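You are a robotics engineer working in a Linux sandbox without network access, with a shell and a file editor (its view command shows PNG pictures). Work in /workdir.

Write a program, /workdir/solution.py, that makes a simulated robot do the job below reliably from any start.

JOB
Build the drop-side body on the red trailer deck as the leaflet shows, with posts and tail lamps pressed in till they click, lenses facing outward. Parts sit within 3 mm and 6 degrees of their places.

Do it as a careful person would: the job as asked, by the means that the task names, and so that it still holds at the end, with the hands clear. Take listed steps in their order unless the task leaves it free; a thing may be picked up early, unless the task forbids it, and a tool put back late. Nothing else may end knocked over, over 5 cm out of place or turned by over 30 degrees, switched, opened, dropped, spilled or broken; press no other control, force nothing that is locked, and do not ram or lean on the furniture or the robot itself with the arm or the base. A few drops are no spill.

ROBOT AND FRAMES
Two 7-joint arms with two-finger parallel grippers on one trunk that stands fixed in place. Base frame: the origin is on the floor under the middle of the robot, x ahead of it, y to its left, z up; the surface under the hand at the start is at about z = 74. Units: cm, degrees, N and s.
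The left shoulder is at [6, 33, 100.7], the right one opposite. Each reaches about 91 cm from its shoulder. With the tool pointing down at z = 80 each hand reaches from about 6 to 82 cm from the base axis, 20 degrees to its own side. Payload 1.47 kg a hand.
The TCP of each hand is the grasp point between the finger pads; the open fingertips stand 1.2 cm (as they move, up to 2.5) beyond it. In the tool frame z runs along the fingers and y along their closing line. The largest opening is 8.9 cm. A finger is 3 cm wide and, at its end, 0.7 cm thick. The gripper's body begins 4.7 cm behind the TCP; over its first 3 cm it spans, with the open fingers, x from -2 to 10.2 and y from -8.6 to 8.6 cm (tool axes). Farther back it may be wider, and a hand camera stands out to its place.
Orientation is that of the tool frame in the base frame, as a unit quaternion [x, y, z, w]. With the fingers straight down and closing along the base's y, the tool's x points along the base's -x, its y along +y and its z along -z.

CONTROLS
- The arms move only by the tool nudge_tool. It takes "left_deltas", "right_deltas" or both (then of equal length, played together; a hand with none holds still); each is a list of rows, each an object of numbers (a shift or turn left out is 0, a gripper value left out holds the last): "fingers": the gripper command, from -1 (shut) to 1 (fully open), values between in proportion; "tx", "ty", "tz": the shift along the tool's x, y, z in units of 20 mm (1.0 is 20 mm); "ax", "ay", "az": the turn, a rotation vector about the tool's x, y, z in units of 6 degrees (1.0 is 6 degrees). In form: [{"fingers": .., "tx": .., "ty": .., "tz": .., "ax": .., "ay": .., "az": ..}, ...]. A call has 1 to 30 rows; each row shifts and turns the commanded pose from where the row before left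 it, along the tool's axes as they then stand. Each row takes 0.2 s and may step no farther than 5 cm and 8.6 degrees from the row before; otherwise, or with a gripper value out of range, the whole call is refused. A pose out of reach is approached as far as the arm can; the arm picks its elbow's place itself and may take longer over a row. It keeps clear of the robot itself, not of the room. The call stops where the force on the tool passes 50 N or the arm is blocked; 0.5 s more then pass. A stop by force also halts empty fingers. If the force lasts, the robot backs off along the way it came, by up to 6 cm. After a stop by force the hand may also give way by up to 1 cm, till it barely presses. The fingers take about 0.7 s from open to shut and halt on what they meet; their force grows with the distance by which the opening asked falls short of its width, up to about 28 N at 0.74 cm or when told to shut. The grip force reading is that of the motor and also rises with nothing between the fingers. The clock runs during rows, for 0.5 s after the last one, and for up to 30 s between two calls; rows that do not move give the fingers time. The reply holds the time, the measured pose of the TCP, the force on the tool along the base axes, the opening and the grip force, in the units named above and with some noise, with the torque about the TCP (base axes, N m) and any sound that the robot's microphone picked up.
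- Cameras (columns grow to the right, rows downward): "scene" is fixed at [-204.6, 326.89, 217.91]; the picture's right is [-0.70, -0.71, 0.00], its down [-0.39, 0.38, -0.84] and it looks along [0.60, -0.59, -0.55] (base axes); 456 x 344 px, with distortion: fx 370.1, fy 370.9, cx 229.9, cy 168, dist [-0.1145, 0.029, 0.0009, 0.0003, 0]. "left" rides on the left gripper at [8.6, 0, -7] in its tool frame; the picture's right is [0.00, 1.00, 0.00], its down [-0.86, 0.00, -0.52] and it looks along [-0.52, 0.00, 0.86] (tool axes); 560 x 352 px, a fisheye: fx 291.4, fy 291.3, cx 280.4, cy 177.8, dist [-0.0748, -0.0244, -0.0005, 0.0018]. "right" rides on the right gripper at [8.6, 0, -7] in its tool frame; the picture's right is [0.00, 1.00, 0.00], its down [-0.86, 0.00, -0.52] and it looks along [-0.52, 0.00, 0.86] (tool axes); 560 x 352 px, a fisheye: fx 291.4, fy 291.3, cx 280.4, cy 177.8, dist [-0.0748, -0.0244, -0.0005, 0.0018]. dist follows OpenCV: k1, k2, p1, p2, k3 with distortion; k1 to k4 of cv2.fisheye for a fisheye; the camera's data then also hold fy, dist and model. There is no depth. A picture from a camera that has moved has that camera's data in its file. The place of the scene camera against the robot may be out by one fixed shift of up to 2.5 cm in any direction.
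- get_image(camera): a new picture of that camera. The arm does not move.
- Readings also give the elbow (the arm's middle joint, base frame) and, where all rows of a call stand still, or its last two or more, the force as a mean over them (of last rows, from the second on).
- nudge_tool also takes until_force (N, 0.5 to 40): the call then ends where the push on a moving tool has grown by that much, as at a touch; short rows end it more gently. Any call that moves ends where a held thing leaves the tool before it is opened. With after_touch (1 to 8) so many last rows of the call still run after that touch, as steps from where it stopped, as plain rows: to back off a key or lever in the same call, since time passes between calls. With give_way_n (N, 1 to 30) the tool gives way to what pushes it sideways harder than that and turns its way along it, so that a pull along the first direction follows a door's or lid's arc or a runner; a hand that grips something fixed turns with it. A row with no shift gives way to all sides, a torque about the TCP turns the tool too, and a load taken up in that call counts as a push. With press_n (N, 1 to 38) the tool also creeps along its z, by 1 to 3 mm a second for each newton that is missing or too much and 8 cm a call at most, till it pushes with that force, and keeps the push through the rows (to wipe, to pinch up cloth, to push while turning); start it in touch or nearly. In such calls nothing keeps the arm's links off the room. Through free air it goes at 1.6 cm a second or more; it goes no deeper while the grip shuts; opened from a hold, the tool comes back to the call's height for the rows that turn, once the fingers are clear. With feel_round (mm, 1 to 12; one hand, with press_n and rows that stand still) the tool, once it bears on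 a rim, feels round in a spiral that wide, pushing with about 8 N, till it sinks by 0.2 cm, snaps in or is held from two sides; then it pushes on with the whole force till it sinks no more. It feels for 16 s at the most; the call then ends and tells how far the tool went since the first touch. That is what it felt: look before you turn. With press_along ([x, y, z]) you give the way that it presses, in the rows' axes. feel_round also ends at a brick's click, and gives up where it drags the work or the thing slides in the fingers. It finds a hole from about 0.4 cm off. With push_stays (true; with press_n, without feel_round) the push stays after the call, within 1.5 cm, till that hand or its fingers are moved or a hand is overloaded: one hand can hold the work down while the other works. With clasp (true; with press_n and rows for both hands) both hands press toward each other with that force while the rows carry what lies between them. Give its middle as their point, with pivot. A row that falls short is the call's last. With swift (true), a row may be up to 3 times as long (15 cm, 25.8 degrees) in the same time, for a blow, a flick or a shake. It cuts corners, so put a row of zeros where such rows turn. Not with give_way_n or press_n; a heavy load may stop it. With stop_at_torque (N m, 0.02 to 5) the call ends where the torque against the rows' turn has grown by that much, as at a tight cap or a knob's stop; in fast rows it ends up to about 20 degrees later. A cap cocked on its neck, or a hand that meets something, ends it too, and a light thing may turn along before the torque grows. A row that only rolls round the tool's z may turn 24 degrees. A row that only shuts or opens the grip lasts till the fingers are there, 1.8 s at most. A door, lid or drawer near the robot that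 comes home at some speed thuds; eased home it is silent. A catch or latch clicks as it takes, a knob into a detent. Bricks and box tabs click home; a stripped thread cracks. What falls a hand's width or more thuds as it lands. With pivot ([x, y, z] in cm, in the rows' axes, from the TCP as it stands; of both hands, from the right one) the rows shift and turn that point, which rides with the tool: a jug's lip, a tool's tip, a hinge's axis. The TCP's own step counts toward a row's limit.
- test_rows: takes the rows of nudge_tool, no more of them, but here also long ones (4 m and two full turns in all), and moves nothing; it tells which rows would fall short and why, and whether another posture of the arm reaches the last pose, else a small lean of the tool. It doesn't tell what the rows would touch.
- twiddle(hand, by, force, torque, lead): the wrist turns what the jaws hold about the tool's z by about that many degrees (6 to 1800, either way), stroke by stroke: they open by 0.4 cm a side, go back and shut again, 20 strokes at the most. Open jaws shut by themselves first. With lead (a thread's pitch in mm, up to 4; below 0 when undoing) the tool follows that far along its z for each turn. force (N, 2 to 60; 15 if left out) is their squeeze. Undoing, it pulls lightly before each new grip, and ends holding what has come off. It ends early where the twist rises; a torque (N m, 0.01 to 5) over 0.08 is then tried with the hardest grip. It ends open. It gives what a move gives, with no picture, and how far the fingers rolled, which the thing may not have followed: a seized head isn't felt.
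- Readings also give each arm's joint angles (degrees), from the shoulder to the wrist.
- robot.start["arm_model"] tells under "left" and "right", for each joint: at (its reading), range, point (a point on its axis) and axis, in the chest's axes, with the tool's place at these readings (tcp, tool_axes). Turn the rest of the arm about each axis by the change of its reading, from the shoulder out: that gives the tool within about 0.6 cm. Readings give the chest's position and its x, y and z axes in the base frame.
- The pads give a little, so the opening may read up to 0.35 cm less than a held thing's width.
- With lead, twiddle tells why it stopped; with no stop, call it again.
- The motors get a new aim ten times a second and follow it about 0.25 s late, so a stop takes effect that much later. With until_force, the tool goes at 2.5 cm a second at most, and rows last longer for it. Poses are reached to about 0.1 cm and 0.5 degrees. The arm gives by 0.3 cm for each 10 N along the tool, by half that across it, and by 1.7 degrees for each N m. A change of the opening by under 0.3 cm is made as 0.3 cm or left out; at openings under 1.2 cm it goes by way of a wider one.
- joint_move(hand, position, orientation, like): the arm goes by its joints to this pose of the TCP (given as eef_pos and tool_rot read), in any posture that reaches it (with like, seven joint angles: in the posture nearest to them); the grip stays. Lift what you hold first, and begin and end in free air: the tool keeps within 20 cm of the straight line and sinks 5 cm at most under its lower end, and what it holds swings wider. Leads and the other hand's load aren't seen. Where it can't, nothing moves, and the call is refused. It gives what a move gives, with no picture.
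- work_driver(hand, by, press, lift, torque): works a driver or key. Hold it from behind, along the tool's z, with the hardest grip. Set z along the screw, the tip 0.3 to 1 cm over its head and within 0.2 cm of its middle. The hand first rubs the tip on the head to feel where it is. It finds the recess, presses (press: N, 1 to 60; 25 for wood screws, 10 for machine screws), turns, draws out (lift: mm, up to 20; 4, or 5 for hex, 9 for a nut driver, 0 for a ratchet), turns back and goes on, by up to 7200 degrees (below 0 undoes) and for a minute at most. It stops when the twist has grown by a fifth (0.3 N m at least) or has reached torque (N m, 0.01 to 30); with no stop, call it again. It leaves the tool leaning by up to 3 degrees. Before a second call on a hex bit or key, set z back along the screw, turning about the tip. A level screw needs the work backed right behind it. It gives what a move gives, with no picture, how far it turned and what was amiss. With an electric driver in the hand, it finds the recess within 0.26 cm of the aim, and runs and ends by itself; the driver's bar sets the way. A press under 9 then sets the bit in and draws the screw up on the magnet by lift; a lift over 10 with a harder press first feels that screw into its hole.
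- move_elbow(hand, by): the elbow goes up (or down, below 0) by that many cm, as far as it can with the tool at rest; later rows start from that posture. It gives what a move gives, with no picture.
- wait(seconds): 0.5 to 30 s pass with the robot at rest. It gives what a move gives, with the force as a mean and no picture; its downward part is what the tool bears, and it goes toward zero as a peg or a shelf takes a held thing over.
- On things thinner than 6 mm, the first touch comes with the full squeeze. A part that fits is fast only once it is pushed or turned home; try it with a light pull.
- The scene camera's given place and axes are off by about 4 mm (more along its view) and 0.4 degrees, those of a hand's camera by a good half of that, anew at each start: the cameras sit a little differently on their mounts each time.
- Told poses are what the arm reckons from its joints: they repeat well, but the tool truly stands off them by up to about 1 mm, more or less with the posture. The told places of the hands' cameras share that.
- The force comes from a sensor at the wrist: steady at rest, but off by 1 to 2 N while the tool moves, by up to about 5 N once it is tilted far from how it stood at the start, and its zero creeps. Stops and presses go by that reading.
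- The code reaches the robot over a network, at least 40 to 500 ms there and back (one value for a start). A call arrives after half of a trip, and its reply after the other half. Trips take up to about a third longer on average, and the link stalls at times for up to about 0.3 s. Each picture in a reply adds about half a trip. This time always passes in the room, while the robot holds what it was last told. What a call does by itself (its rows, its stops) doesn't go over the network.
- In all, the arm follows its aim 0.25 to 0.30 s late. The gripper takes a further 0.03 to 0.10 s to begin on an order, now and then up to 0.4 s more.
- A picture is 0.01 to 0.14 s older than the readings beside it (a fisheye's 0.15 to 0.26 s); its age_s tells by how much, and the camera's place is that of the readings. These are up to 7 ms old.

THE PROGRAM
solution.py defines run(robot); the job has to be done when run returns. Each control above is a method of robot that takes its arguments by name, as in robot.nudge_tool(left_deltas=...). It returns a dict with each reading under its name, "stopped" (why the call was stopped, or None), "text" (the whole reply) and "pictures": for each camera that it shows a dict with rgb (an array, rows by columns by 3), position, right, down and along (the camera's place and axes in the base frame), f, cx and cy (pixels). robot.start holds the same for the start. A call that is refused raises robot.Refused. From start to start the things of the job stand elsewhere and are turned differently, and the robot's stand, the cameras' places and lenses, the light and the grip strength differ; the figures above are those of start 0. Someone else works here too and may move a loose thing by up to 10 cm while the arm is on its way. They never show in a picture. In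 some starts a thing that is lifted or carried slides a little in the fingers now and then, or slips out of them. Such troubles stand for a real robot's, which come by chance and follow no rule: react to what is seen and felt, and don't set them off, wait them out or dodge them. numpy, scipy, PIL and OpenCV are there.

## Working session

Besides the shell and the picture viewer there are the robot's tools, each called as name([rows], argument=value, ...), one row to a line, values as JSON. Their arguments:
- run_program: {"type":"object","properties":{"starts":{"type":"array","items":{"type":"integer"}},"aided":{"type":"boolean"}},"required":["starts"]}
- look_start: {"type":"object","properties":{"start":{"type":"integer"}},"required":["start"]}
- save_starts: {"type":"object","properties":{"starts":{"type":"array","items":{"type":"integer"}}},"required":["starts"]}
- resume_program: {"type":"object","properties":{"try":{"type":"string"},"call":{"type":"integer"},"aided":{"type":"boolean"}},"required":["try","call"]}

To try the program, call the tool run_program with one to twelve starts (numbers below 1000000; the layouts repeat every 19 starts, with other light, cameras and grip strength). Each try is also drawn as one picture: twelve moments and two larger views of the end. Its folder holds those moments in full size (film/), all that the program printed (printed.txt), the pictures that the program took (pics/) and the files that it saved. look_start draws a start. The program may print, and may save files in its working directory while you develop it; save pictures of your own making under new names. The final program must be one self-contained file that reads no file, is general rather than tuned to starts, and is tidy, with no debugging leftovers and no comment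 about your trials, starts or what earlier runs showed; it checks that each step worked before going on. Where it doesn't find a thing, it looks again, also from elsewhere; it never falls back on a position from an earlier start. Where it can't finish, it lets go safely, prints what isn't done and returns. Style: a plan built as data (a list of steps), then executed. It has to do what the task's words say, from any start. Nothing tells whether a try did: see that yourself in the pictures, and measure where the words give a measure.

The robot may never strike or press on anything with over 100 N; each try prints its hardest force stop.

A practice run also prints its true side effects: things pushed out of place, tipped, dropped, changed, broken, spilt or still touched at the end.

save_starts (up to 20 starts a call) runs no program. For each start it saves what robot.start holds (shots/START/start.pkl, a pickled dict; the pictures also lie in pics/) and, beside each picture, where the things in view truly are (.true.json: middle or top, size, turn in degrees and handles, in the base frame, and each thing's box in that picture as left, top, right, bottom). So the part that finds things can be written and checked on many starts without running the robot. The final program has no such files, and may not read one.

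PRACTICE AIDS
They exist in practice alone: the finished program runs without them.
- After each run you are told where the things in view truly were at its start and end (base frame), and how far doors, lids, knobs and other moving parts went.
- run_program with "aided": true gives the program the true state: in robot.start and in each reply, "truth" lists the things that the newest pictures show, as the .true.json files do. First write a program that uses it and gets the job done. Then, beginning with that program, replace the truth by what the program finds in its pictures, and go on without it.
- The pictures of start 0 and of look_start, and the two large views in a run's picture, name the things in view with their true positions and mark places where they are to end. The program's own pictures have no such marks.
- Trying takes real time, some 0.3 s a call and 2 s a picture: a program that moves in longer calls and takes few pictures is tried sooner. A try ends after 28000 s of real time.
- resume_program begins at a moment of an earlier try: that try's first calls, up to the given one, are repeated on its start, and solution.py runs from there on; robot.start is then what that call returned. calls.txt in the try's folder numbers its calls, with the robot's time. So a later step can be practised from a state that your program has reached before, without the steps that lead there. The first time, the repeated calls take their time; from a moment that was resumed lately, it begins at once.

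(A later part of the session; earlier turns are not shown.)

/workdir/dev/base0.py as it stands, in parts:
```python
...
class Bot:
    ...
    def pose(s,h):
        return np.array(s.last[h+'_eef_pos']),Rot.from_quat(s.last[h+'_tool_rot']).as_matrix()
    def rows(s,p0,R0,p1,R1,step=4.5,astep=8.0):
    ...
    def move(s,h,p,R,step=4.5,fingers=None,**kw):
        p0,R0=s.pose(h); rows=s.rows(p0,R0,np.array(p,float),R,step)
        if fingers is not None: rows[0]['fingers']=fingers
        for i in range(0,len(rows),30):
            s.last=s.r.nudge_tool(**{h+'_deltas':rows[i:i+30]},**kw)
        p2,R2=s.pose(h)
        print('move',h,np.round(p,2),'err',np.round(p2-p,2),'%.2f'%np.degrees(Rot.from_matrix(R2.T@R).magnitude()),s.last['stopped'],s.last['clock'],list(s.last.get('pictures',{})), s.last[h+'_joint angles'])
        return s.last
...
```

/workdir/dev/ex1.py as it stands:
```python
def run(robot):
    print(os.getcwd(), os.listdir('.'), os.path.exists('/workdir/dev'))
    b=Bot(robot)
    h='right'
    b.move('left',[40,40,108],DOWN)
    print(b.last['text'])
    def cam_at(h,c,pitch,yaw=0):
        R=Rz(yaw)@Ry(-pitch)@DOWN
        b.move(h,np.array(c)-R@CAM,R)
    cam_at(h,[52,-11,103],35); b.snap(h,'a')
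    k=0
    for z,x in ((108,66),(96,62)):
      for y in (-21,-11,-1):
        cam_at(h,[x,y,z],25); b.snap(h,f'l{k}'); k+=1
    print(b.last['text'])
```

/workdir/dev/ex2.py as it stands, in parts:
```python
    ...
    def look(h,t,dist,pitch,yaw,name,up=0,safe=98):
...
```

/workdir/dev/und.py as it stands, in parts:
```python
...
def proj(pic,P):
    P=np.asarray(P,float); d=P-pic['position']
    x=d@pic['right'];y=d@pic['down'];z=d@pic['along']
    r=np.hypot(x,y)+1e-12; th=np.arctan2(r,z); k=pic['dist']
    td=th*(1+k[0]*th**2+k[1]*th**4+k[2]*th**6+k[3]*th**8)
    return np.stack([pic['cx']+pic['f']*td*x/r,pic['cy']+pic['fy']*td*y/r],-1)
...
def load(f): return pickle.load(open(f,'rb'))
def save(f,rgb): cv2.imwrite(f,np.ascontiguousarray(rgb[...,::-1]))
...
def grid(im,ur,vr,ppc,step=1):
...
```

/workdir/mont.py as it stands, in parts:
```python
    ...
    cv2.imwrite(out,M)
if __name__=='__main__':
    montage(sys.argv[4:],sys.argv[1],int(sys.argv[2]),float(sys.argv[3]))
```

```bash
mkdir -p /workdir/src; cd /workdir/src; cat > 10_geometry.py <<'E'
"""Builds the drop-side body on the trailer deck, step by step as the leaflet shows.

Lengths are in cm, angles in degrees, forces in N.  A pose is a 4 x 4 matrix.
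"""
import itertools
from dataclasses import dataclass, field

import cv2
import numpy as np
from scipy.spatial.transform import Rotation

HANDS = ("left", "right")
TABLE_Z = 74.0
UP = np.array([0.0, 0.0, 1.0])


# ---------------------------------------------------------------- poses

def pose(position=(0, 0, 0), rotation=None):
    T = np.eye(4)
    T[:3, 3] = position
    if rotation is not None:
        T[:3, :3] = rotation
    return T


def shift(x=0.0, y=0.0, z=0.0):
    return pose((x, y, z))


def rotation_of(vector):
    """The rotation matrix of a rotation vector in degrees."""
    return cv2.Rodrigues(np.radians(np.asarray(vector, float)))[0]


def vector_of(rotation):
    """The rotation vector, in degrees, of a rotation matrix or a pose."""
    return Rotation.from_matrix(rotation[:3, :3]).as_rotvec(degrees=True)


def turn(x=0.0, y=0.0, z=0.0):
    return pose(rotation=rotation_of((x, y, z)))


def twist(six):
    return pose(six[:3], rotation_of(six[3:]))


def six_of(T):
    return np.r_[T[:3, 3], vector_of(T)]


def inverse(T):
    return pose(-T[:3, :3].T @ T[:3, 3], T[:3, :3].T)


def carry(T, points):
    return np.asarray(points, float) @ T[:3, :3].T + T[:3, 3]


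def moved(T, by):
    """The pose T shifted along the base axes."""
    return pose(by) @ T


def unit(v):
    return v / (np.linalg.norm(v, axis=-1, keepdims=True) + 1e-12)


def distance(A, B):
    return float(np.linalg.norm(A[:3, 3] - B[:3, 3]))


def angle_between(A, B):
    cosine = (np.trace(A[:3, :3].T @ B[:3, :3]) - 1) / 2
    return float(np.degrees(np.arccos(np.clip(cosine, -1, 1))))


def heading(T):
    return float(np.degrees(np.arctan2(T[1, 0], T[0, 0])))


def between(A, B, share):
    """The pose a share of the way from A to B."""
    rotation = A[:3, :3] @ rotation_of(share * vector_of(A[:3, :3].T @ B[:3, :3]))
    return pose(A[:3, 3] + share * (B[:3, 3] - A[:3, 3]), rotation)


# ---------------------------------------------------------------- solids

(WOOD, BROWN, RED, AMBER, YELLOW, GREEN, BLUE, GREY, WHITE, BLACK, HOLE, STEEL, ANY) = range(13)


def block(colour, x, y, z, frame=None):
    """A box between the given bounds; a single number stands for minus and plus that much."""
    bounds = np.array([(-b, b) if np.isscalar(b) else b for b in (x, y, z)], float)
    centre = pose(bounds.mean(axis=1))
    return (centre if frame is None else frame @ centre), np.ptp(bounds, axis=1) / 2, colour, False


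def rod(colour, radius, z, frame=None):
    """A cylinder along the z axis of its frame."""
    return block(colour, radius, radius, z, frame)[:3] + (True,)


class Solids:
    """A set of boxes and cylinders, each with a frame, half sizes and a colour."""

    def __init__(self, frames, halves, colours, rounds):
        self.frames, self.halves, self.colours, self.rounds = frames, halves, colours, rounds

    @classmethod
    def of(cls, pieces):
        return cls(*(np.array(column) for column in zip(*pieces)))

    @classmethod
    def join(cls, sets):
        columns = ("frames", "halves", "colours", "rounds")
        return cls(*(np.concatenate([getattr(s, c) for s in sets]) for c in columns))

    def at(self, T):
        return Solids(T @ self.frames, self.halves, self.colours, self.rounds)

    def subset(self, which):
        return Solids(self.frames[which], self.halves[which], self.colours[which], self.rounds[which])

    def gaps(self, points):
        """The signed distance of each point from each solid."""
        local = np.abs((points[None] - self.frames[:, None, :3, 3]) @ self.frames[:, :3, :3])
        if self.rounds.any():
            local[self.rounds, :, 0] = np.hypot(local[self.rounds, :, 0], local[self.rounds, :, 1])
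            local[self.rounds, :, 1] = -1e3
        over = local - self.halves[:, None]
        outside = np.maximum(over, 0)
        return np.sqrt(np.einsum("ijk,ijk->ij", outside, outside)) + np.minimum(over.max(axis=2), 0)

    def cast(self, origin, rays):
        """For each unit ray from the origin: the range, colour and normal of what it meets first."""
        offset = self.frames[:, :3, 3] - origin
        radius = np.linalg.norm(self.halves, axis=1)
        along = rays @ offset.T
        ray, solid = np.nonzero(((offset ** 2).sum(axis=1) - along ** 2 < radius ** 2) & (along > -radius))
        axes, half, is_round = self.frames[solid, :3, :3], self.halves[solid], self.rounds[solid]
        start = -np.einsum("nij,ni->nj", axes, offset[solid])
        way = np.einsum("nij,ni->nj", axes, rays[ray])
        way[np.abs(way) < 1e-9] = 1e-9
        enter, leave = (-np.sign(way) * half - start) / way, (np.sign(way) * half - start) / way
        s, w = start[is_round, :2], way[is_round, :2]
        a, b = (w * w).sum(axis=1), (s * w).sum(axis=1)
        root = b * b - a * ((s * s).sum(axis=1) - half[is_round, 0] ** 2)
        spread = np.where(root > 0, np.sqrt(np.abs(root)), -1.0)
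        enter[is_round, :2], leave[is_round, :2] = ((-b - spread) / a)[:, None], ((-b + spread) / a)[:, None]
        near = enter.max(axis=1)
        hits = np.nonzero((near < leave.min(axis=1)) & (near > 0))[0]
        hits = hits[np.argsort(-near[hits])]
        face = enter[hits].argmax(axis=1)
        normal = -np.sign(way[hits]) * np.eye(3)[face]
        curved = is_round[hits] & (face < 2)
        normal[curved] = unit((start[hits] + near[hits, None] * way[hits])[curved] * (1, 1, 0))
        ranges, colours, normals = np.full(len(rays), 1e4), np.full(len(rays), ANY), np.zeros((len(rays), 3))
        ranges[ray[hits]] = near[hits]
        colours[ray[hits]] = self.colours[solid[hits]]
        normals[ray[hits]] = np.einsum("nij,nj->ni", axes[hits], normal)
        return ranges, colours, normals


def spaced(half, step):
    """The middles of equal pieces, about a step long, of the span from -half to half."""
    count = max(1, int(round(2 * half / step)))
    return (np.arange(count) + 0.5) * 2 * half / count - half


class Shape:
    """The model of one thing: its solids, and points sampled along their edges and over their faces."""

    def __init__(self, pieces, step=0.15):
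        self.solids, self.step = Solids.of(pieces), step
        edges, faces = [], []
        for frame, half, colour, is_round in pieces:
            sampler = self._sample_rod if is_round else self._sample_box
            edge, face = sampler(half)
            edges.append(np.c_[carry(frame, edge[:, :3]), edge[:, 3:6] @ frame[:3, :3].T, edge[:, 6]])
            faces.append(np.c_[carry(frame, face[:, :3]), face[:, 3:6] @ frame[:3, :3].T, face[:, 6],
                               np.full(len(face), colour)])
        edges, faces = np.vstack(edges), np.vstack(faces)
        edges = edges[(self.solids.gaps(edges[:, :3]).min(axis=0) > -0.01) | (edges[:, 6] > 0)]
        faces = faces[self.solids.gaps(faces[:, :3] + 0.004 * faces[:, 3:6]).min(axis=0) > 0]
        self.edge_points, self.edge_ways, self.edge_radii = edges[:, :3], edges[:, 3:6], edges[:, 6]
        self.face_points, self.face_normals = faces[:, :3], faces[:, 3:6]
        self.face_areas, self.face_colours = faces[:, 6], faces[:, 7].astype(int)
        self.hull = edges[edges[:, 6] == 0, :3]
        self.low, self.high = self.hull.min(axis=0), self.hull.max(axis=0)

    def _sample_box(self, half):
        edges, faces = [], []
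        for a, b, c in ((0, 1, 2), (1, 2, 0), (2, 0, 1)):
            for along, sb, sc in itertools.product(spaced(half[a], self.step), (-1, 1), (-1, 1)):
                row = np.zeros(7)
                row[[a, b, c, 3 + a]] = along, sb * half[b], sc * half[c], 1
                edges.append(row)
            us, vs = spaced(half[b], 2.5 * self.step), spaced(half[c], 2.5 * self.step)
            area = 4 * half[b] * half[c] / (len(us) * len(vs))
            for side, u, v in itertools.product((-1, 1), us, vs):
                row = np.zeros(7)
                row[[a, b, c, 3 + a, 6]] = side * half[a], u, v, side, area
                faces.append(row)
        return np.array(edges), np.array(faces)

    def _sample_rod(self, half):
        radius, length = half[0], half[2]
        edges = [(0, 0, z, 0, 0, 1, radius) for z in spaced(length, self.step)]
        angles = spaced(np.pi, min(self.step / radius, 0.6))
        edges += [(radius * np.cos(a), radius * np.sin(a), z, -np.sin(a), np.cos(a), 0, 0)
                  for a in angles for z in (-length, length)]
        heights, around = spaced(length, 2.5 * self.step), spaced(np.pi, 0.8)
        area = 4 * np.pi * radius * length / (len(heights) * len(around))
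        faces = [(radius * np.cos(a), radius * np.sin(a), z, np.cos(a), np.sin(a), 0, area)
                 for a in around for z in heights]
        faces += [(0.6 * radius * np.cos(a), 0.6 * radius * np.sin(a), side * length, 0, 0, side,
                   np.pi * radius ** 2 / len(around)) for a in around for side in (-1, 1)]
        return np.array(edges, float), np.array(faces, float)
E
cat > 30_vision.py <<'E'


# ---------------------------------------------------------------- pictures

# For each colour: its log(R/G) and log(B/G), their spreads, and its least and greatest brightness
# against the table's.
PALETTE = {
    WOOD: (0.19, -0.29, 0.07, 0.10, 0.25, 3.0),
    BROWN: (0.36, -0.38, 0.10, 0.13, 0.15, 3.0),
    RED: (1.25, -0.08, 0.35, 0.17, 0.20, 3.0),
    AMBER: (0.50, -1.50, 0.17, 0.55, 0.55, 3.0),
    YELLOW: (0.22, -1.50, 0.11, 0.55, 0.45, 3.0),
    GREEN: (-0.75, -0.50, 0.30, 0.16, 0.20, 3.0),
    BLUE: (-0.50, 0.58, 0.22, 0.22, 0.20, 3.0),
    GREY: (-0.01, 0.00, 0.06, 0.07, 0.33, 3.0),
    WHITE: (0.02, -0.04, 0.05, 0.07, 0.65, 9.0),
    BLACK: (0.05, -0.05, 0.16, 0.16, 0.00, 0.40),
}
TABLE_TINT = np.array([1.21, 1.0, 0.75])


class View:
    """One picture of a hand camera, with the pose of the tool from which it was taken."""

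    def __init__(self, hand, picture, tool, mount, balance):
        self.hand, self.tool, self.mount = hand, tool, mount
        self.focal = np.array([picture["f"], picture["fy"]])
        self.centre = np.array([picture["cx"], picture["cy"]])
        self.dist = np.asarray(picture["dist"], float)
        self.image = (picture["rgb"] * balance).astype(np.float32)
        self.scene = None
        self._likeness = None

    @property
    def camera(self):
        return self.tool @ self.mount

    def _stretch(self, angle):
        return 1 + np.polyval(np.r_[self.dist[::-1], 0], angle * angle)

    def pixels(self, points):
        """Where points of the base frame lie in the picture, and whether they lie well inside it."""
        local = carry(inverse(self.camera), points)
        radius = np.hypot(local[..., 0], local[..., 1]) + 1e-9
        angle = np.arctan2(radius, local[..., 2])
        pixels = self.centre + self.focal * local[..., :2] * (angle * self._stretch(angle) / radius)[..., None]
        height, width = self.image.shape[:2]
        inside = (angle < 1.03) & (pixels > 4).all(axis=-1) & (pixels < (width - 5, height - 5)).all(axis=-1)
        return pixels, inside

    def rays(self, pixels):
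        """The unit directions, in the base frame, in which these pixels look."""
        flat = (pixels - self.centre) / self.focal
        bent = np.linalg.norm(flat, axis=-1) + 1e-9
        angle = bent.copy()
        for _ in range(10):
            angle = bent / self._stretch(angle)
        local = np.concatenate([flat * (np.sin(angle) / bent)[..., None], np.cos(angle)[..., None]], axis=-1)
        return local @ self.camera[:3, :3].T

    @property
    def likeness(self):
        """For each colour, a map of how well each pixel agrees with it, from 0 to 1."""
        if self._likeness is None:
            smooth = cv2.GaussianBlur(self.image, (0, 0), 0.9)
            logs = np.log(smooth + 6)
            a, b = logs[..., 0] - logs[..., 1], logs[..., 2] - logs[..., 1]
            value = smooth.max(axis=2)
            wood = (np.abs(a - 0.19) < 0.1) & (np.abs(b + 0.29) < 0.12) & (value > 45)
            level = float(np.median(value[wood])) if wood.sum() > 2000 else 120.0
            grain = (2.0 / (smooth.mean(axis=2) + 6)) ** 2
            maps = np.empty((ANY + 1,) + a.shape, np.float32)
            for colour, (a0, b0, sa, sb, darkest, brightest) in PALETTE.items():
                off = (a - a0) ** 2 / (sa * sa + grain) + (b - b0) ** 2 / (sb * sb + grain)
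                lit = np.clip((value / level - darkest) / 0.1 + 1, 0, 1)
                lit *= np.clip((brightest - value / level) / 0.15 + 1, 0, 1)
                maps[colour] = lit / (1 + (off / 4) ** 2)
            maps[HOLE] = np.clip((0.75 - value / level) / 0.3, 0, 1)
            maps[STEEL] = np.maximum(maps[GREY], maps[WHITE])
            maps[ANY] = 0.6
            self._likeness = maps
        return self._likeness

    def agreement(self, colours, pixels):
        height, width = self.image.shape[:2]
        column = np.clip(np.rint(pixels[..., 0]).astype(int), 0, width - 1)
        row = np.clip(np.rint(pixels[..., 1]).astype(int), 0, height - 1)
        return self.likeness[colours, row, column]


@dataclass
class Edges:
    """The points of a model's edges that a view should show, with the colours on their two sides."""
    points: np.ndarray
    ways: np.ndarray
    before: np.ndarray
    after: np.ndarray
    weights: np.ndarray


def expected_edges(view, shape, T, others):
    """The edges of a shape at pose T that the view shows clear of other edges."""
    eye, focal = view.camera[:3, 3], view.focal[0]
    points, ways = carry(T, shape.edge_points), shape.edge_ways @ T[:3, :3].T
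    on_axis = shape.edge_radii > 0
    outward = unit(np.cross(points - eye, ways))[on_axis] * shape.edge_radii[on_axis, None]
    points = np.vstack([points[~on_axis], points[on_axis] + outward, points[on_axis] - outward])
    ways = np.vstack([ways[~on_axis], ways[on_axis], ways[on_axis]])
    ranges = np.linalg.norm(points - eye, axis=1)
    rays = (points - eye) / ranges[:, None]
    across = np.cross(rays, ways)
    length = focal * shape.step * np.linalg.norm(across, axis=1) / ranges
    stride = np.maximum(1, (3.0 / (length + 1e-6)).astype(int))
    keep = view.pixels(points)[1] & (np.arange(len(points)) // 4 % stride == 0) & (stride < 12)
    scene = Solids.join([shape.solids.at(T), others])
    keep[keep] = scene.cast(eye, rays[keep])[0] > ranges[keep] - 0.06
    points, ways, rays, across = points[keep], ways[keep], rays[keep], unit(across[keep])
    sides = [scene.cast(eye, unit(rays + offset / focal * across))[1:] for offset in (-2.6, -0.4, 0.4, 2.6)]
    (c0, n0), (c1, n1), (c2, n2), (c3, n3) = sides
    flat = ((n0 * n1).sum(axis=1) > 0.9) & ((n2 * n3).sum(axis=1) > 0.9)
    crease = (c1 == c2) & ((n1 * n2).sum(axis=1) < 0.5) & flat & ~np.isin(c1, (BLACK, HOLE, STEEL, ANY))
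    alike = np.isin(c1, (BLACK, HOLE)) & np.isin(c2, (BLACK, HOLE))
    good = (c0 == c1) & (c2 == c3) & ((c1 != c2) | crease) & ~alike
    weights = np.minimum(length * stride, 5.0)[keep] / 5.0 * np.where(crease, 0.4, 1.0)
    back = inverse(T)
    return Edges(carry(back, points[good]), ways[good] @ T[:3, :3], c1[good], c2[good], weights[good])


def match_edges(view, edges, T, reach):
    """Looks across each expected edge for the real one, up to reach pixels off.

    Returns the rays to the edges found, and how much each is to be trusted (0 to 1).
    """
    points, ways = carry(T, edges.points), edges.ways @ T[:3, :3].T
    pixels = view.pixels(points)[0]
    along = unit(view.pixels(points + 0.01 * ways)[0] - pixels)
    across = np.c_[-along[:, 1], along[:, 0]]
    steps = np.arange(-2 * int(reach) - 6, 2 * int(reach) + 7) / 2
    line = (pixels[:, None] + steps[None, :, None] * across[:, None]).astype(np.float32)
    profile = sum(cv2.remap(view.image, line + (offset * along[:, None]).astype(np.float32), None,
                            cv2.INTER_LINEAR, borderMode=cv2.BORDER_REPLICATE) for offset in (-1.5, 0, 1.5)) / 3
    jump = (profile[:, 8:-4] + profile[:, 9:-3] - profile[:, 4:-8] - profile[:, 3:-9]) / 2
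    level = (profile[:, 8:-4] + profile[:, 4:-8]).mean(axis=2) / 2 + 25
    shade = jump.mean(axis=2, keepdims=True)
    strength = np.sqrt(shade[..., 0] ** 2 + ((jump - shade) ** 2).sum(axis=2)) / level
    fits = ((0.15 + view.agreement(edges.before[:, None], line[:, 1:-11]))
            * (0.15 + view.agreement(edges.after[:, None], line[:, 11:-1]))) / 1.3
    peak = np.zeros(strength.shape, bool)
    peak[:, 1:-1] = (strength[:, 1:-1] >= strength[:, :-2]) & (strength[:, 1:-1] > strength[:, 2:])
    worth = peak * fits * np.clip((strength - 0.05) / 0.2, 0, 1)
    best = (worth * np.exp(-0.7 * (steps[6:-6] / reach) ** 2)).argmax(axis=1)
    rows = np.arange(len(best))
    window = profile[rows[:, None], best[:, None] + np.arange(1, 12)]
    low, high = window[:, :2].mean(axis=1), window[:, -2:].mean(axis=1)
    share = np.einsum("nkc,nc->nk", window[:, 1:-1] - low[:, None], high - low)
    share /= ((high - low) ** 2).sum(axis=1)[:, None] + 1e-6
    offset = steps[6:-6][best] + np.clip(0.5 * (0.5 - share).sum(axis=1), -1, 1)
    return view.rays(pixels + offset[:, None] * across), np.sqrt(worth[rows, best])


def edge_errors(view, edges, T, rays):
    """The misfit of each edge in pixels, and its gradient for a shift of the edge's point."""
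    points = carry(T, edges.points)
    offsets = points - view.camera[:3, 3]
    slope = unit(np.cross(rays, edges.ways @ T[:3, :3].T)) * view.focal[0]
    slope /= np.linalg.norm(offsets, axis=1)[:, None]
    return (slope * offsets).sum(axis=1), slope, points


def twist_slopes(frame, slope, points):
    """The gradient of the misfits for a twist of the points in the given frame."""
    slope, arm = slope @ frame[:3, :3], carry(inverse(frame), points)
    return np.c_[slope, np.radians(np.cross(arm, slope))]


@dataclass
class Fit:
    T: np.ndarray
    support: float      # the share of the expected edges that were found in place
    amount: float       # how much edge was expected
    spread: np.ndarray  # the uncertainty left in each of the six freedoms

    def good(self, support=0.45, amount=6.0):
        return self.support >= support and self.amount >= amount


def fit_shape(shape, guess, freedom, sights, reaches=(6, 3, 2), pivot=None):
    """Refines the pose of a shape from its edges.

    sights lists (view, other solids).  freedom gives the spread of the guess along and about the
    axes of pivot, a frame that rides with the shape.
    """
    pivot = np.eye(4) if pivot is None else pivot
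    freedom, state = np.maximum(np.asarray(freedom, float), 1e-4), np.zeros(6)
    T, normal, found, amount = guess, np.diag(freedom ** -2), 0.0, 0.0
    for reach in reaches:
        matched = []
        for view, others in sights:
            edges = expected_edges(view, shape, T, others)
            if len(edges.points):
                matched.append((view, edges) + match_edges(view, edges, T, reach))
        for scale in (0.5 * reach, 0.35 * reach, 0.25 * reach):
            normal, pull, found, amount = np.diag(freedom ** -2), -state / freedom ** 2, 0.0, 0.0
            for view, edges, rays, trust in matched:
                error, slope, points = edge_errors(view, edges, T, rays)
                slopes = twist_slopes(T @ pivot, slope, points)
                weight = edges.weights * trust / (1 + (error / scale) ** 2) ** 2
                normal += slopes.T @ (slopes * weight[:, None])
                pull -= slopes.T @ (weight * error)
                found += float(edges.weights @ (np.minimum(1.5 * trust, 1) * (np.abs(error) < 1.2)))
                amount += float(edges.weights.sum())
            state = state + np.linalg.solve(normal, pull)
            T = guess @ pivot @ twist(state) @ inverse(pivot)
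    return Fit(T, found / max(amount, 1e-6), amount, np.sqrt(np.diag(np.linalg.inv(normal))))
E
cd ..; cat > dev/lib.py <<'E'
import glob,pickle,sys,time,json
sys.path.insert(0,'/workdir/dev')
import und
from und import load,save,grid
def _src(upto):
    return ''.join(open(f).read() for f in sorted(glob.glob('/workdir/src/*.py')) if int(f.split('/')[-1][:2])<=upto)
for _f in sorted(glob.glob('/workdir/src/*.py')): exec(compile(open(_f).read(),_f,'exec'))
np.set_printoptions(precision=3,suppress=True,linewidth=190)
def campose(pic): return pose(pic['position'],Rotation.from_matrix(np.array([pic['right'],pic['down'],pic['along']]).T).as_matrix())
def toolpose(st,h): return pose(st[h+'_eef_pos'],Rotation.from_quat(st[h+'_tool_rot']).as_matrix())
def told_mount(s,h):
    st=load(f'/workdir/shots/{s}/start.pkl'); return inverse(toolpose(st,h))@campose(st['pictures'][h])
def bal(s,h):
    im=load(f'/workdir/shots/{s}/start.pkl')['pictures'][h]['rgb'][5:200,100:460].reshape(-1,3).astype(float)+1
    a,b=np.log(im[:,0]/im[:,1]),np.log(im[:,2]/im[:,1]); k=(abs(a-.19)<.17)&(abs(b+.29)<.17)&(im[:,1]>50)
    return TABLE_TINT/np.exp([np.median(a[k]),0,np.median(b[k])])
def oldview(run,n,h,s=3,mount=None):
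    pic=load(f'/workdir/runs/{run}/snap_{n}.pkl')['pic']; M=told_mount(s,h)
    v=View(h,pic,campose(pic)@inverse(M),M if mount is None else mount,bal(s,h)); v.name=n; return v
def overlay(view,items,s=3,box=None,gain=1.3,reach=None):
    im=cv2.resize(np.clip(view.image*gain,0,255).astype(np.uint8),None,fx=s,fy=s,interpolation=cv2.INTER_CUBIC); allp=[]
    for shape,T,others in items:
        e=expected_edges(view,shape,T,others)
        if not len(e.points): continue
        px=view.pixels(carry(T,e.points))[0]; allp.append(px)
        rays,trust=match_edges(view,e,T,2); err=edge_errors(view,e,T,rays)[0]
        for p,t,r in zip(px,trust,err):
            c=(0,255,0) if t>.3 and abs(r)<1.2 else (255,0,255)
            x,y=np.rint((p+.5)*s-.5).astype(int); im[y:y+1+(s>3),x:x+1+(s>3)]=c
            if s<=3: im[y:y+2,x:x+2]=c
    if box is not None:
        if len(box)==2:
            c=np.vstack(allp); c=(c.min(0)+c.max(0))/2 if len(allp) else (280,176)
            x=int(np.clip(c[0]-box[0]/2,0,560-box[0])); y=int(np.clip(c[1]-box[1]/2,0,352-box[1])); box=(x,y,x+box[0],y+box[1])
        im=im[int(box[1]*s):int(box[1]*s)+int((box[3]-box[1])*s),int(box[0]*s):int(box[0]*s)+int((box[2]-box[0])*s)]
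    im=np.ascontiguousarray(im[::-1,::-1]); cv2.putText(im,str(getattr(view,'name','')),(5,16),0,0.55,(255,255,0),1); return im
def tile(ims,cols,out='/workdir/v/a.png'):
    h=max(i.shape[0] for i in ims); w=max(i.shape[1] for i in ims); M=np.zeros(((len(ims)+cols-1)//cols*h,cols*w,3),np.uint8)
    for k,i in enumerate(ims): M[k//cols*h:k//cols*h+i.shape[0],k%cols*w:k%cols*w+i.shape[1]]=i
    save(out,M)
def rect(view,F,ur,vr,ppc,gamma=1.0):
    a=np.arange(ur[0],ur[1],1/ppc); b=np.arange(vr[0],vr[1],1/ppc)
    P=F[:3,3]+a[None,:,None]*F[:3,0]+b[:,None,None]*F[:3,1]
    m=view.pixels(P)[0].astype(np.float32)
    im=cv2.remap(view.image,m,None,cv2.INTER_CUBIC); im=(255*np.clip(im/255,0,1)**gamma).astype(np.uint8)
    return grid(im,ur,vr,ppc)
E
cat > dev/t1.py <<'E'
from lib import *
def deck_shape(L=17.0,W=9.0,px=15.15,py=7.2,fw=7.0,rw=8.5,hs=0.5,sx=20.0,sy=5.5):
    p=[block(RED,L,W,(-1.6,0)),block(WOOD,px,py,(0,0.012)),block(GREY,(-22.2,-L),fw,(-1.6,0)),block(GREY,(L,21.2),rw,(-1.6,0))]
    p+=[block(HOLE,hs,hs,(0,0.012),shift(x,y)) for x in(-16,0,16) for y in(-8,8)]
    p+=[block(HOLE,0.26,0.52,(0,0.012),shift(sx,y)) for y in(-sy,sy)]
    return Shape(p,0.2)
TABLE=Solids.of([block(WOOD,(20,110),(-70,130),(70,74))])
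FING=Solids.of([block(BLACK,1.6,(4.4,5.8),(-6,1.3)),block(BLACK,1.6,(-5.8,-4.4),(-6,1.3))])
def bundle(shape,T,views,free_view=(0.05,0.05,0.05,0.05,0.05,0.05),rounds=(10,6,3,2,2),verbose=True):
    hands=sorted({v.hand for v in views}); n=6+6*len(hands)+6*len(views)
    sig=np.r_[[1,1,1e-3,1e-3,1e-3,2],np.tile([.2,.2,.2,.25,.25,.25],len(hands)),np.tile(free_view,len(views))]
    x=np.zeros(n); T0=T; M0={v.hand:v.mount for v in views}; tools=[v.tool for v in views]
    for reach in rounds:
        m=[]
        for v in views:
            e=expected_edges(v,shape,T,Solids.join([TABLE,FING.at(v.tool)])); m.append((e,)+match_edges(v,e,T,reach))
        for sc in (.5*reach,.3*reach):
            N=np.diag(sig**-2.); g=-x/sig**2; res=[]
            for k,(v,(e,rays,tr)) in enumerate(zip(views,m)):
                err,sl,P=edge_errors(v,e,T,rays); J=np.zeros((len(err),n)); J[:,:6]=twist_slopes(T,sl,P)
                i=6+6*hands.index(v.hand); J[:,i:i+6]=-twist_slopes(v.camera,sl,P)
                i=6+6*len(hands)+6*k; J[:,i:i+6]=-twist_slopes(v.tool,sl,P)
                w=e.weights*tr/(1+(err/sc)**2)**2; N+=J.T@(J*w[:,None]); g-=J.T@(w*err); res.append((v,e,err,sl,tr))
            x+=np.linalg.solve(N,g); T=T0@twist(x[:6])
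            for k,v in enumerate(views):
                i=6+6*hands.index(v.hand); v.mount=M0[v.hand]@twist(x[i:i+6]); i=6+6*len(hands)+6*k; v.tool=tools[k]@twist(x[i:i+6])
    sd=np.sqrt(np.diag(np.linalg.inv(N)))
    if verbose:
        print('deck',T[:3,3],heading(T))
        for j,h in enumerate(hands): print(h,x[6+6*j:12+6*j],'sd',sd[6+6*j:12+6*j])
        for k,(v,e,err,sl,tr) in enumerate(res):
            ok=(tr>.3)&(abs(err)<1.2); print(v.name,x[6+6*len(hands)+6*k:][:6],len(err),'%.2f rms %.2f'%(ok.mean(),err[ok].std()))
    return T,res
def edge_table(res,T,minn=8):
    rows={}
    for v,e,err,sl,tr in res:
        sl=sl@T[:3,:3]
        for p,w,r,s,t in zip(e.points,e.ways,err,sl,tr):
            if t<.3 or abs(r)>2: continue
            a=int(np.argmax(abs(w))); k=(a,)+tuple(np.round(np.delete(p,a),2)); rows.setdefault(k,[]).append(np.r_[np.delete(s,a),r])
    for k in sorted(rows):
        A=np.array(rows[k])
        if len(A)<minn: continue
        d=-np.linalg.solve(A[:,:2].T@A[:,:2]+np.eye(2)*50,A[:,:2].T@A[:,2]); print('xyz'[k[0]],np.array(k[1:]),len(A),'->',np.array(k[1:])+d)
if __name__=='__main__':
    t=time.time(); S=deck_shape(); print(time.time()-t,len(S.edge_points),len(S.face_points))
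    V=[oldview('005_start3',n,'left') for n in('rear0','rear1','rear2','rear3','rear4','pan1','pan3')]+[oldview('005_start3',n,'right') for n in('front0','front1','front2','side0','top0','bow0')]
    T=shift(44.8,-4.8,78.6)@turn(z=88)@shift(.5)
    t=time.time(); T,res=bundle(S,T,V); print(time.time()-t); edge_table(res,T)
    pickle.dump(({v.hand:v.mount for v in V},T),open('/workdir/dev/cal3.pkl','wb'))
    tile([overlay(v,[(S,T,Solids.join([TABLE,FING.at(v.tool)]))],s=1.6) for v in (V[0],V[8],V[10],V[11])],2)
E
cd dev; python3 t1.py
```

```text
0.051799774169921875 3180 7061
deck [44.86  -4.272 78.6  ] 87.81684679877452
left [ 0.005  0.256  0.147  0.179  0.336 -0.17 ] sd [0.048 0.034 0.025 0.052 0.058 0.06 ]
right [ 0.05   0.197  0.556 -0.232  0.112 -0.156] sd [0.05  0.033 0.025 0.056 0.074 0.057]
rear0 [ 0.021 -0.017  0.06   0.001  0.046  0.024] 1132 0.85 rms 0.45
rear1 [ 0.01  -0.028 -0.015 -0.004  0.003  0.016] 784 0.81 rms 0.44
rear2 [ 0.002 -0.03   0.042  0.021 -0.02  -0.009] 963 0.80 rms 0.50
rear3 [ 0.003  0.016 -0.067  0.016  0.02  -0.027] 900 0.78 rms 0.50
rear4 [-0.003 -0.071  0.072 -0.004  0.006  0.023] 906 0.76 rms 0.44
pan1 [-0.023 -0.024 -0.017  0.005 -0.011  0.005] 634 0.91 rms 0.40
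pan3 [-0.029  0.155 -0.076 -0.043 -0.035 -0.045] 592 0.86 rms 0.46
front0 [-0.003 -0.032  0.    -0.006  0.019  0.032] 1075 0.90 rms 0.54
front1 [ 0.015 -0.06  -0.069  0.01   0.006  0.002] 691 0.86 rms 0.59
front2 [-0.014 -0.033  0.048 -0.002 -0.008 -0.004] 887 0.86 rms 0.56
side0 [ 0.009  0.016  0.06   0.035 -0.011 -0.045] 1385 0.62 rms 0.49
top0 [-0.028  0.082  0.003 -0.027 -0.014  0.005] 1886 0.92 rms 0.49
bow0 [-0.007  0.029 -0.019 -0.01  -0.001  0.003] 553 0.90 rms 0.38
1.2387349605560303
x [-9.  -1.6] 24 -> [-9.155 -1.699]
x [-9.  0.] 640 -> [-9.084 -0.068]
x [-8.5 -1.6] 40 -> [-8.529 -1.664]
x [-8.5  0. ] 199 -> [-8.485  0.009]
x [-8.5   0.01] 49 -> [-8.452 -0.007]
x [-7.5  0. ] 61 -> [-7.483 -0.037]
x [-7.5   0.01] 61 -> [-7.484 -0.04 ]
x [-7.2  0. ] 709 -> [-7.186 -0.041]
x [-7.2   0.01] 714 -> [-7.185 -0.043]
x [-7.  0.] 104 -> [-6.976  0.02 ]
x [-6.02  0.  ] 14 -> [-6.001  0.005]
x [-6.02  0.01] 14 -> [-6.003  0.046]
x [-4.98  0.  ] 14 -> [-4.913 -0.015]
x [-4.98  0.01] 11 -> [-4.921  0.003]
x [4.98 0.  ] 14 -> [ 4.979 -0.028]
x [4.98 0.01] 14 -> [ 4.979 -0.032]
x [6.02 0.  ] 12 -> [6.022 0.004]
x [6.02 0.01] 11 -> [6.017 0.027]
x [7. 0.] 108 -> [ 7.044 -0.074]
x [7.2 0. ] 701 -> [ 7.212 -0.018]
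x [7.2  0.01] 703 -> [ 7.212 -0.02 ]
x [7.5 0. ] 64 -> [ 7.55  -0.094]
x [7.5  0.01] 64 -> [ 7.549 -0.095]
x [ 8.5 -1.6] 8 -> [ 8.583 -1.722]
x [8.5 0. ] 195 -> [ 8.528 -0.042]
x [8.5  0.01] 65 -> [ 8.529 -0.078]
x [9. 0.] 710 -> [ 9.12  -0.063]
y [-22.2  -1.6] 182 -> [-22.167  -1.772]
y [-22.2   0. ] 407 -> [-22.147  -0.016]
y [-17.   -1.6] 22 -> [-17.059  -1.738]
y [-17.   0.] 851 -> [-17.05   -0.034]
y [-16.5   0. ] 38 -> [-16.436  -0.065]
y [-16.5    0.01] 39 -> [-16.439  -0.063]
y [-15.5   0. ] 43 -> [-15.483  -0.077]
y [-15.5    0.01] 42 -> [-15.483  -0.075]
y [-15.15   0.  ] 375 -> [-15.164   0.01 ]
y [-15.15   0.01] 375 -> [-15.163   0.008]
y [-0.5  0. ] 30 -> [-0.542 -0.021]
y [-0.5   0.01] 29 -> [-0.538 -0.023]
y [0.5 0. ] 26 -> [ 0.465 -0.011]
y [0.5  0.01] 26 -> [ 0.466 -0.014]
y [15.15  0.  ] 517 -> [15.136  0.023]
y [15.15  0.01] 517 -> [15.136  0.02 ]
y [15.5  0. ] 60 -> [15.472 -0.066]
y [15.5   0.01] 59 -> [15.473 -0.066]
y [16.5  0. ] 58 -> [16.443 -0.009]
y [16.5   0.01] 58 -> [16.443 -0.012]
y [17.  0.] 1260 -> [17.021  0.006]
y [19.74  0.  ] 33 -> [19.764  0.147]
y [19.74  0.01] 39 -> [19.753  0.145]
y [21.2 -1.6] 261 -> [21.144 -1.732]
y [21.2  0. ] 545 -> [21.132  0.016]
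z [-22.2  -7. ] 23 -> [-22.156  -6.963]
z [-22.2   7. ] 26 -> [-22.188   7.008]
z [-17.  -9.] 34 -> [-17.046  -9.053]
z [-17.   9.] 28 -> [-16.993   9.158]
z [17. -9.] 12 -> [16.992 -9.101]
z [17.  -8.5] 11 -> [17.043 -8.454]
z [17.  9.] 28 -> [16.975  9.116]
z [21.2 -8.5] 24 -> [21.121 -8.474]
z [21.2  8.5] 30 -> [21.118  8.498]
```

```bash
cd /workdir/dev; sed -i 's/def deck_shape(L=17.0,W=9.0,px=15.15/def deck_shape(L=17.05,W=9.1,px=15.17/; s/(-1.6,0)/(-1.75,0)/g; s/-22.2,/-22.18,/; s/21.2)/21.18)/; s/sig=np.r_\[\[1,1,1e-3,1e-3,1e-3,2\],np.tile(\[.2,.2,.2/sig=np.r_[[1,1,1e-3,1e-3,1e-3,2],np.tile([.2,.2,.4/' t1.py; python3 t1.py | head -3
cat > t2.py <<'E'
from lib import *
M,T=load('cal3.pkl')
def V(n,h,run='005_start3'): return oldview(run,n,h,mount=M[h])
# post: middle near one
F=shift(72.2,-38.9,0)@turn(z=-119)
ims=[]
ims.append(rect(V('post2','right'),F@shift(0,-.8,0)@turn(x=-90),(-2,2),(-83.5,-75),80,.7))
F2=shift(76.4,-41.2,0)@turn(z=-119)
ims.append(rect(V('post1','right'),F2@shift(0,0,81.1),(-2,2),(-4,4.5),80,.7))
ims.append(rect(V('post2','right'),F@turn(x=-90),(-2,2),(-83.5,-75),80,.7))
F=shift(48.6,-45.3,0)@turn(z=-69)
ims.append(rect(V('bow1','right'),F@shift(0,-.5,0)@turn(x=-90),(-1.5,9.5),(-83.5,-75),80,.8))
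tile([np.hstack(ims)],1)
F=shift(58.9,42.2,0)@turn(z=-20)
i2=[rect(V('lampA0','left','004_start3'),F@shift(0,0,75.3),(-2.5,2.5),(-2.5,2.5),80,.7),
 rect(V('lamp0','left'),F@shift(0,1.7,0)@turn(x=-90),(-2.5,2.5),(-77,-72),80,.7),
 rect(V('lamp1','left'),F@shift(-.9,0,0)@turn(z=90)@turn(x=-90),(-2.5,2.5),(-77,-72),80,.7),
 rect(V('ext0','left','004_start3'),shift(67.1,37.3,0)@turn(z=90)@turn(x=-90),(-2.5,2.5),(-78.6,-73.6),80,.7)]
F=shift(53.8,32.2,0)@turn(z=-103)
i3=[rect(V('box0','left','004_start3'),F@shift(0,0,77.1)@turn(z=90),(-3.3,3.3),(-2.5,2.5),80,.7),rect(V('box1','left'),F@shift(-1.35,0,0)@turn(z=90)@turn(x=-90),(-3.3,3.3),(-78,-73),80,.7)]
tile([np.hstack(ims),np.hstack(i2),np.hstack(i3)],1)
im=cv2.imread('/workdir/v/a.png'); cv2.imwrite('/workdir/v/a.png',np.vstack([im[:1080],im[1360:1760]]))
E
python3 t2.py
```

```text
0.047815799713134766 3196 7305
deck [44.834 -4.276 78.6  ] 87.81712793641405
left [ 0.008  0.207  0.113  0.083  0.273 -0.15 ] sd [0.046 0.033 0.025 0.048 0.052 0.058]
```

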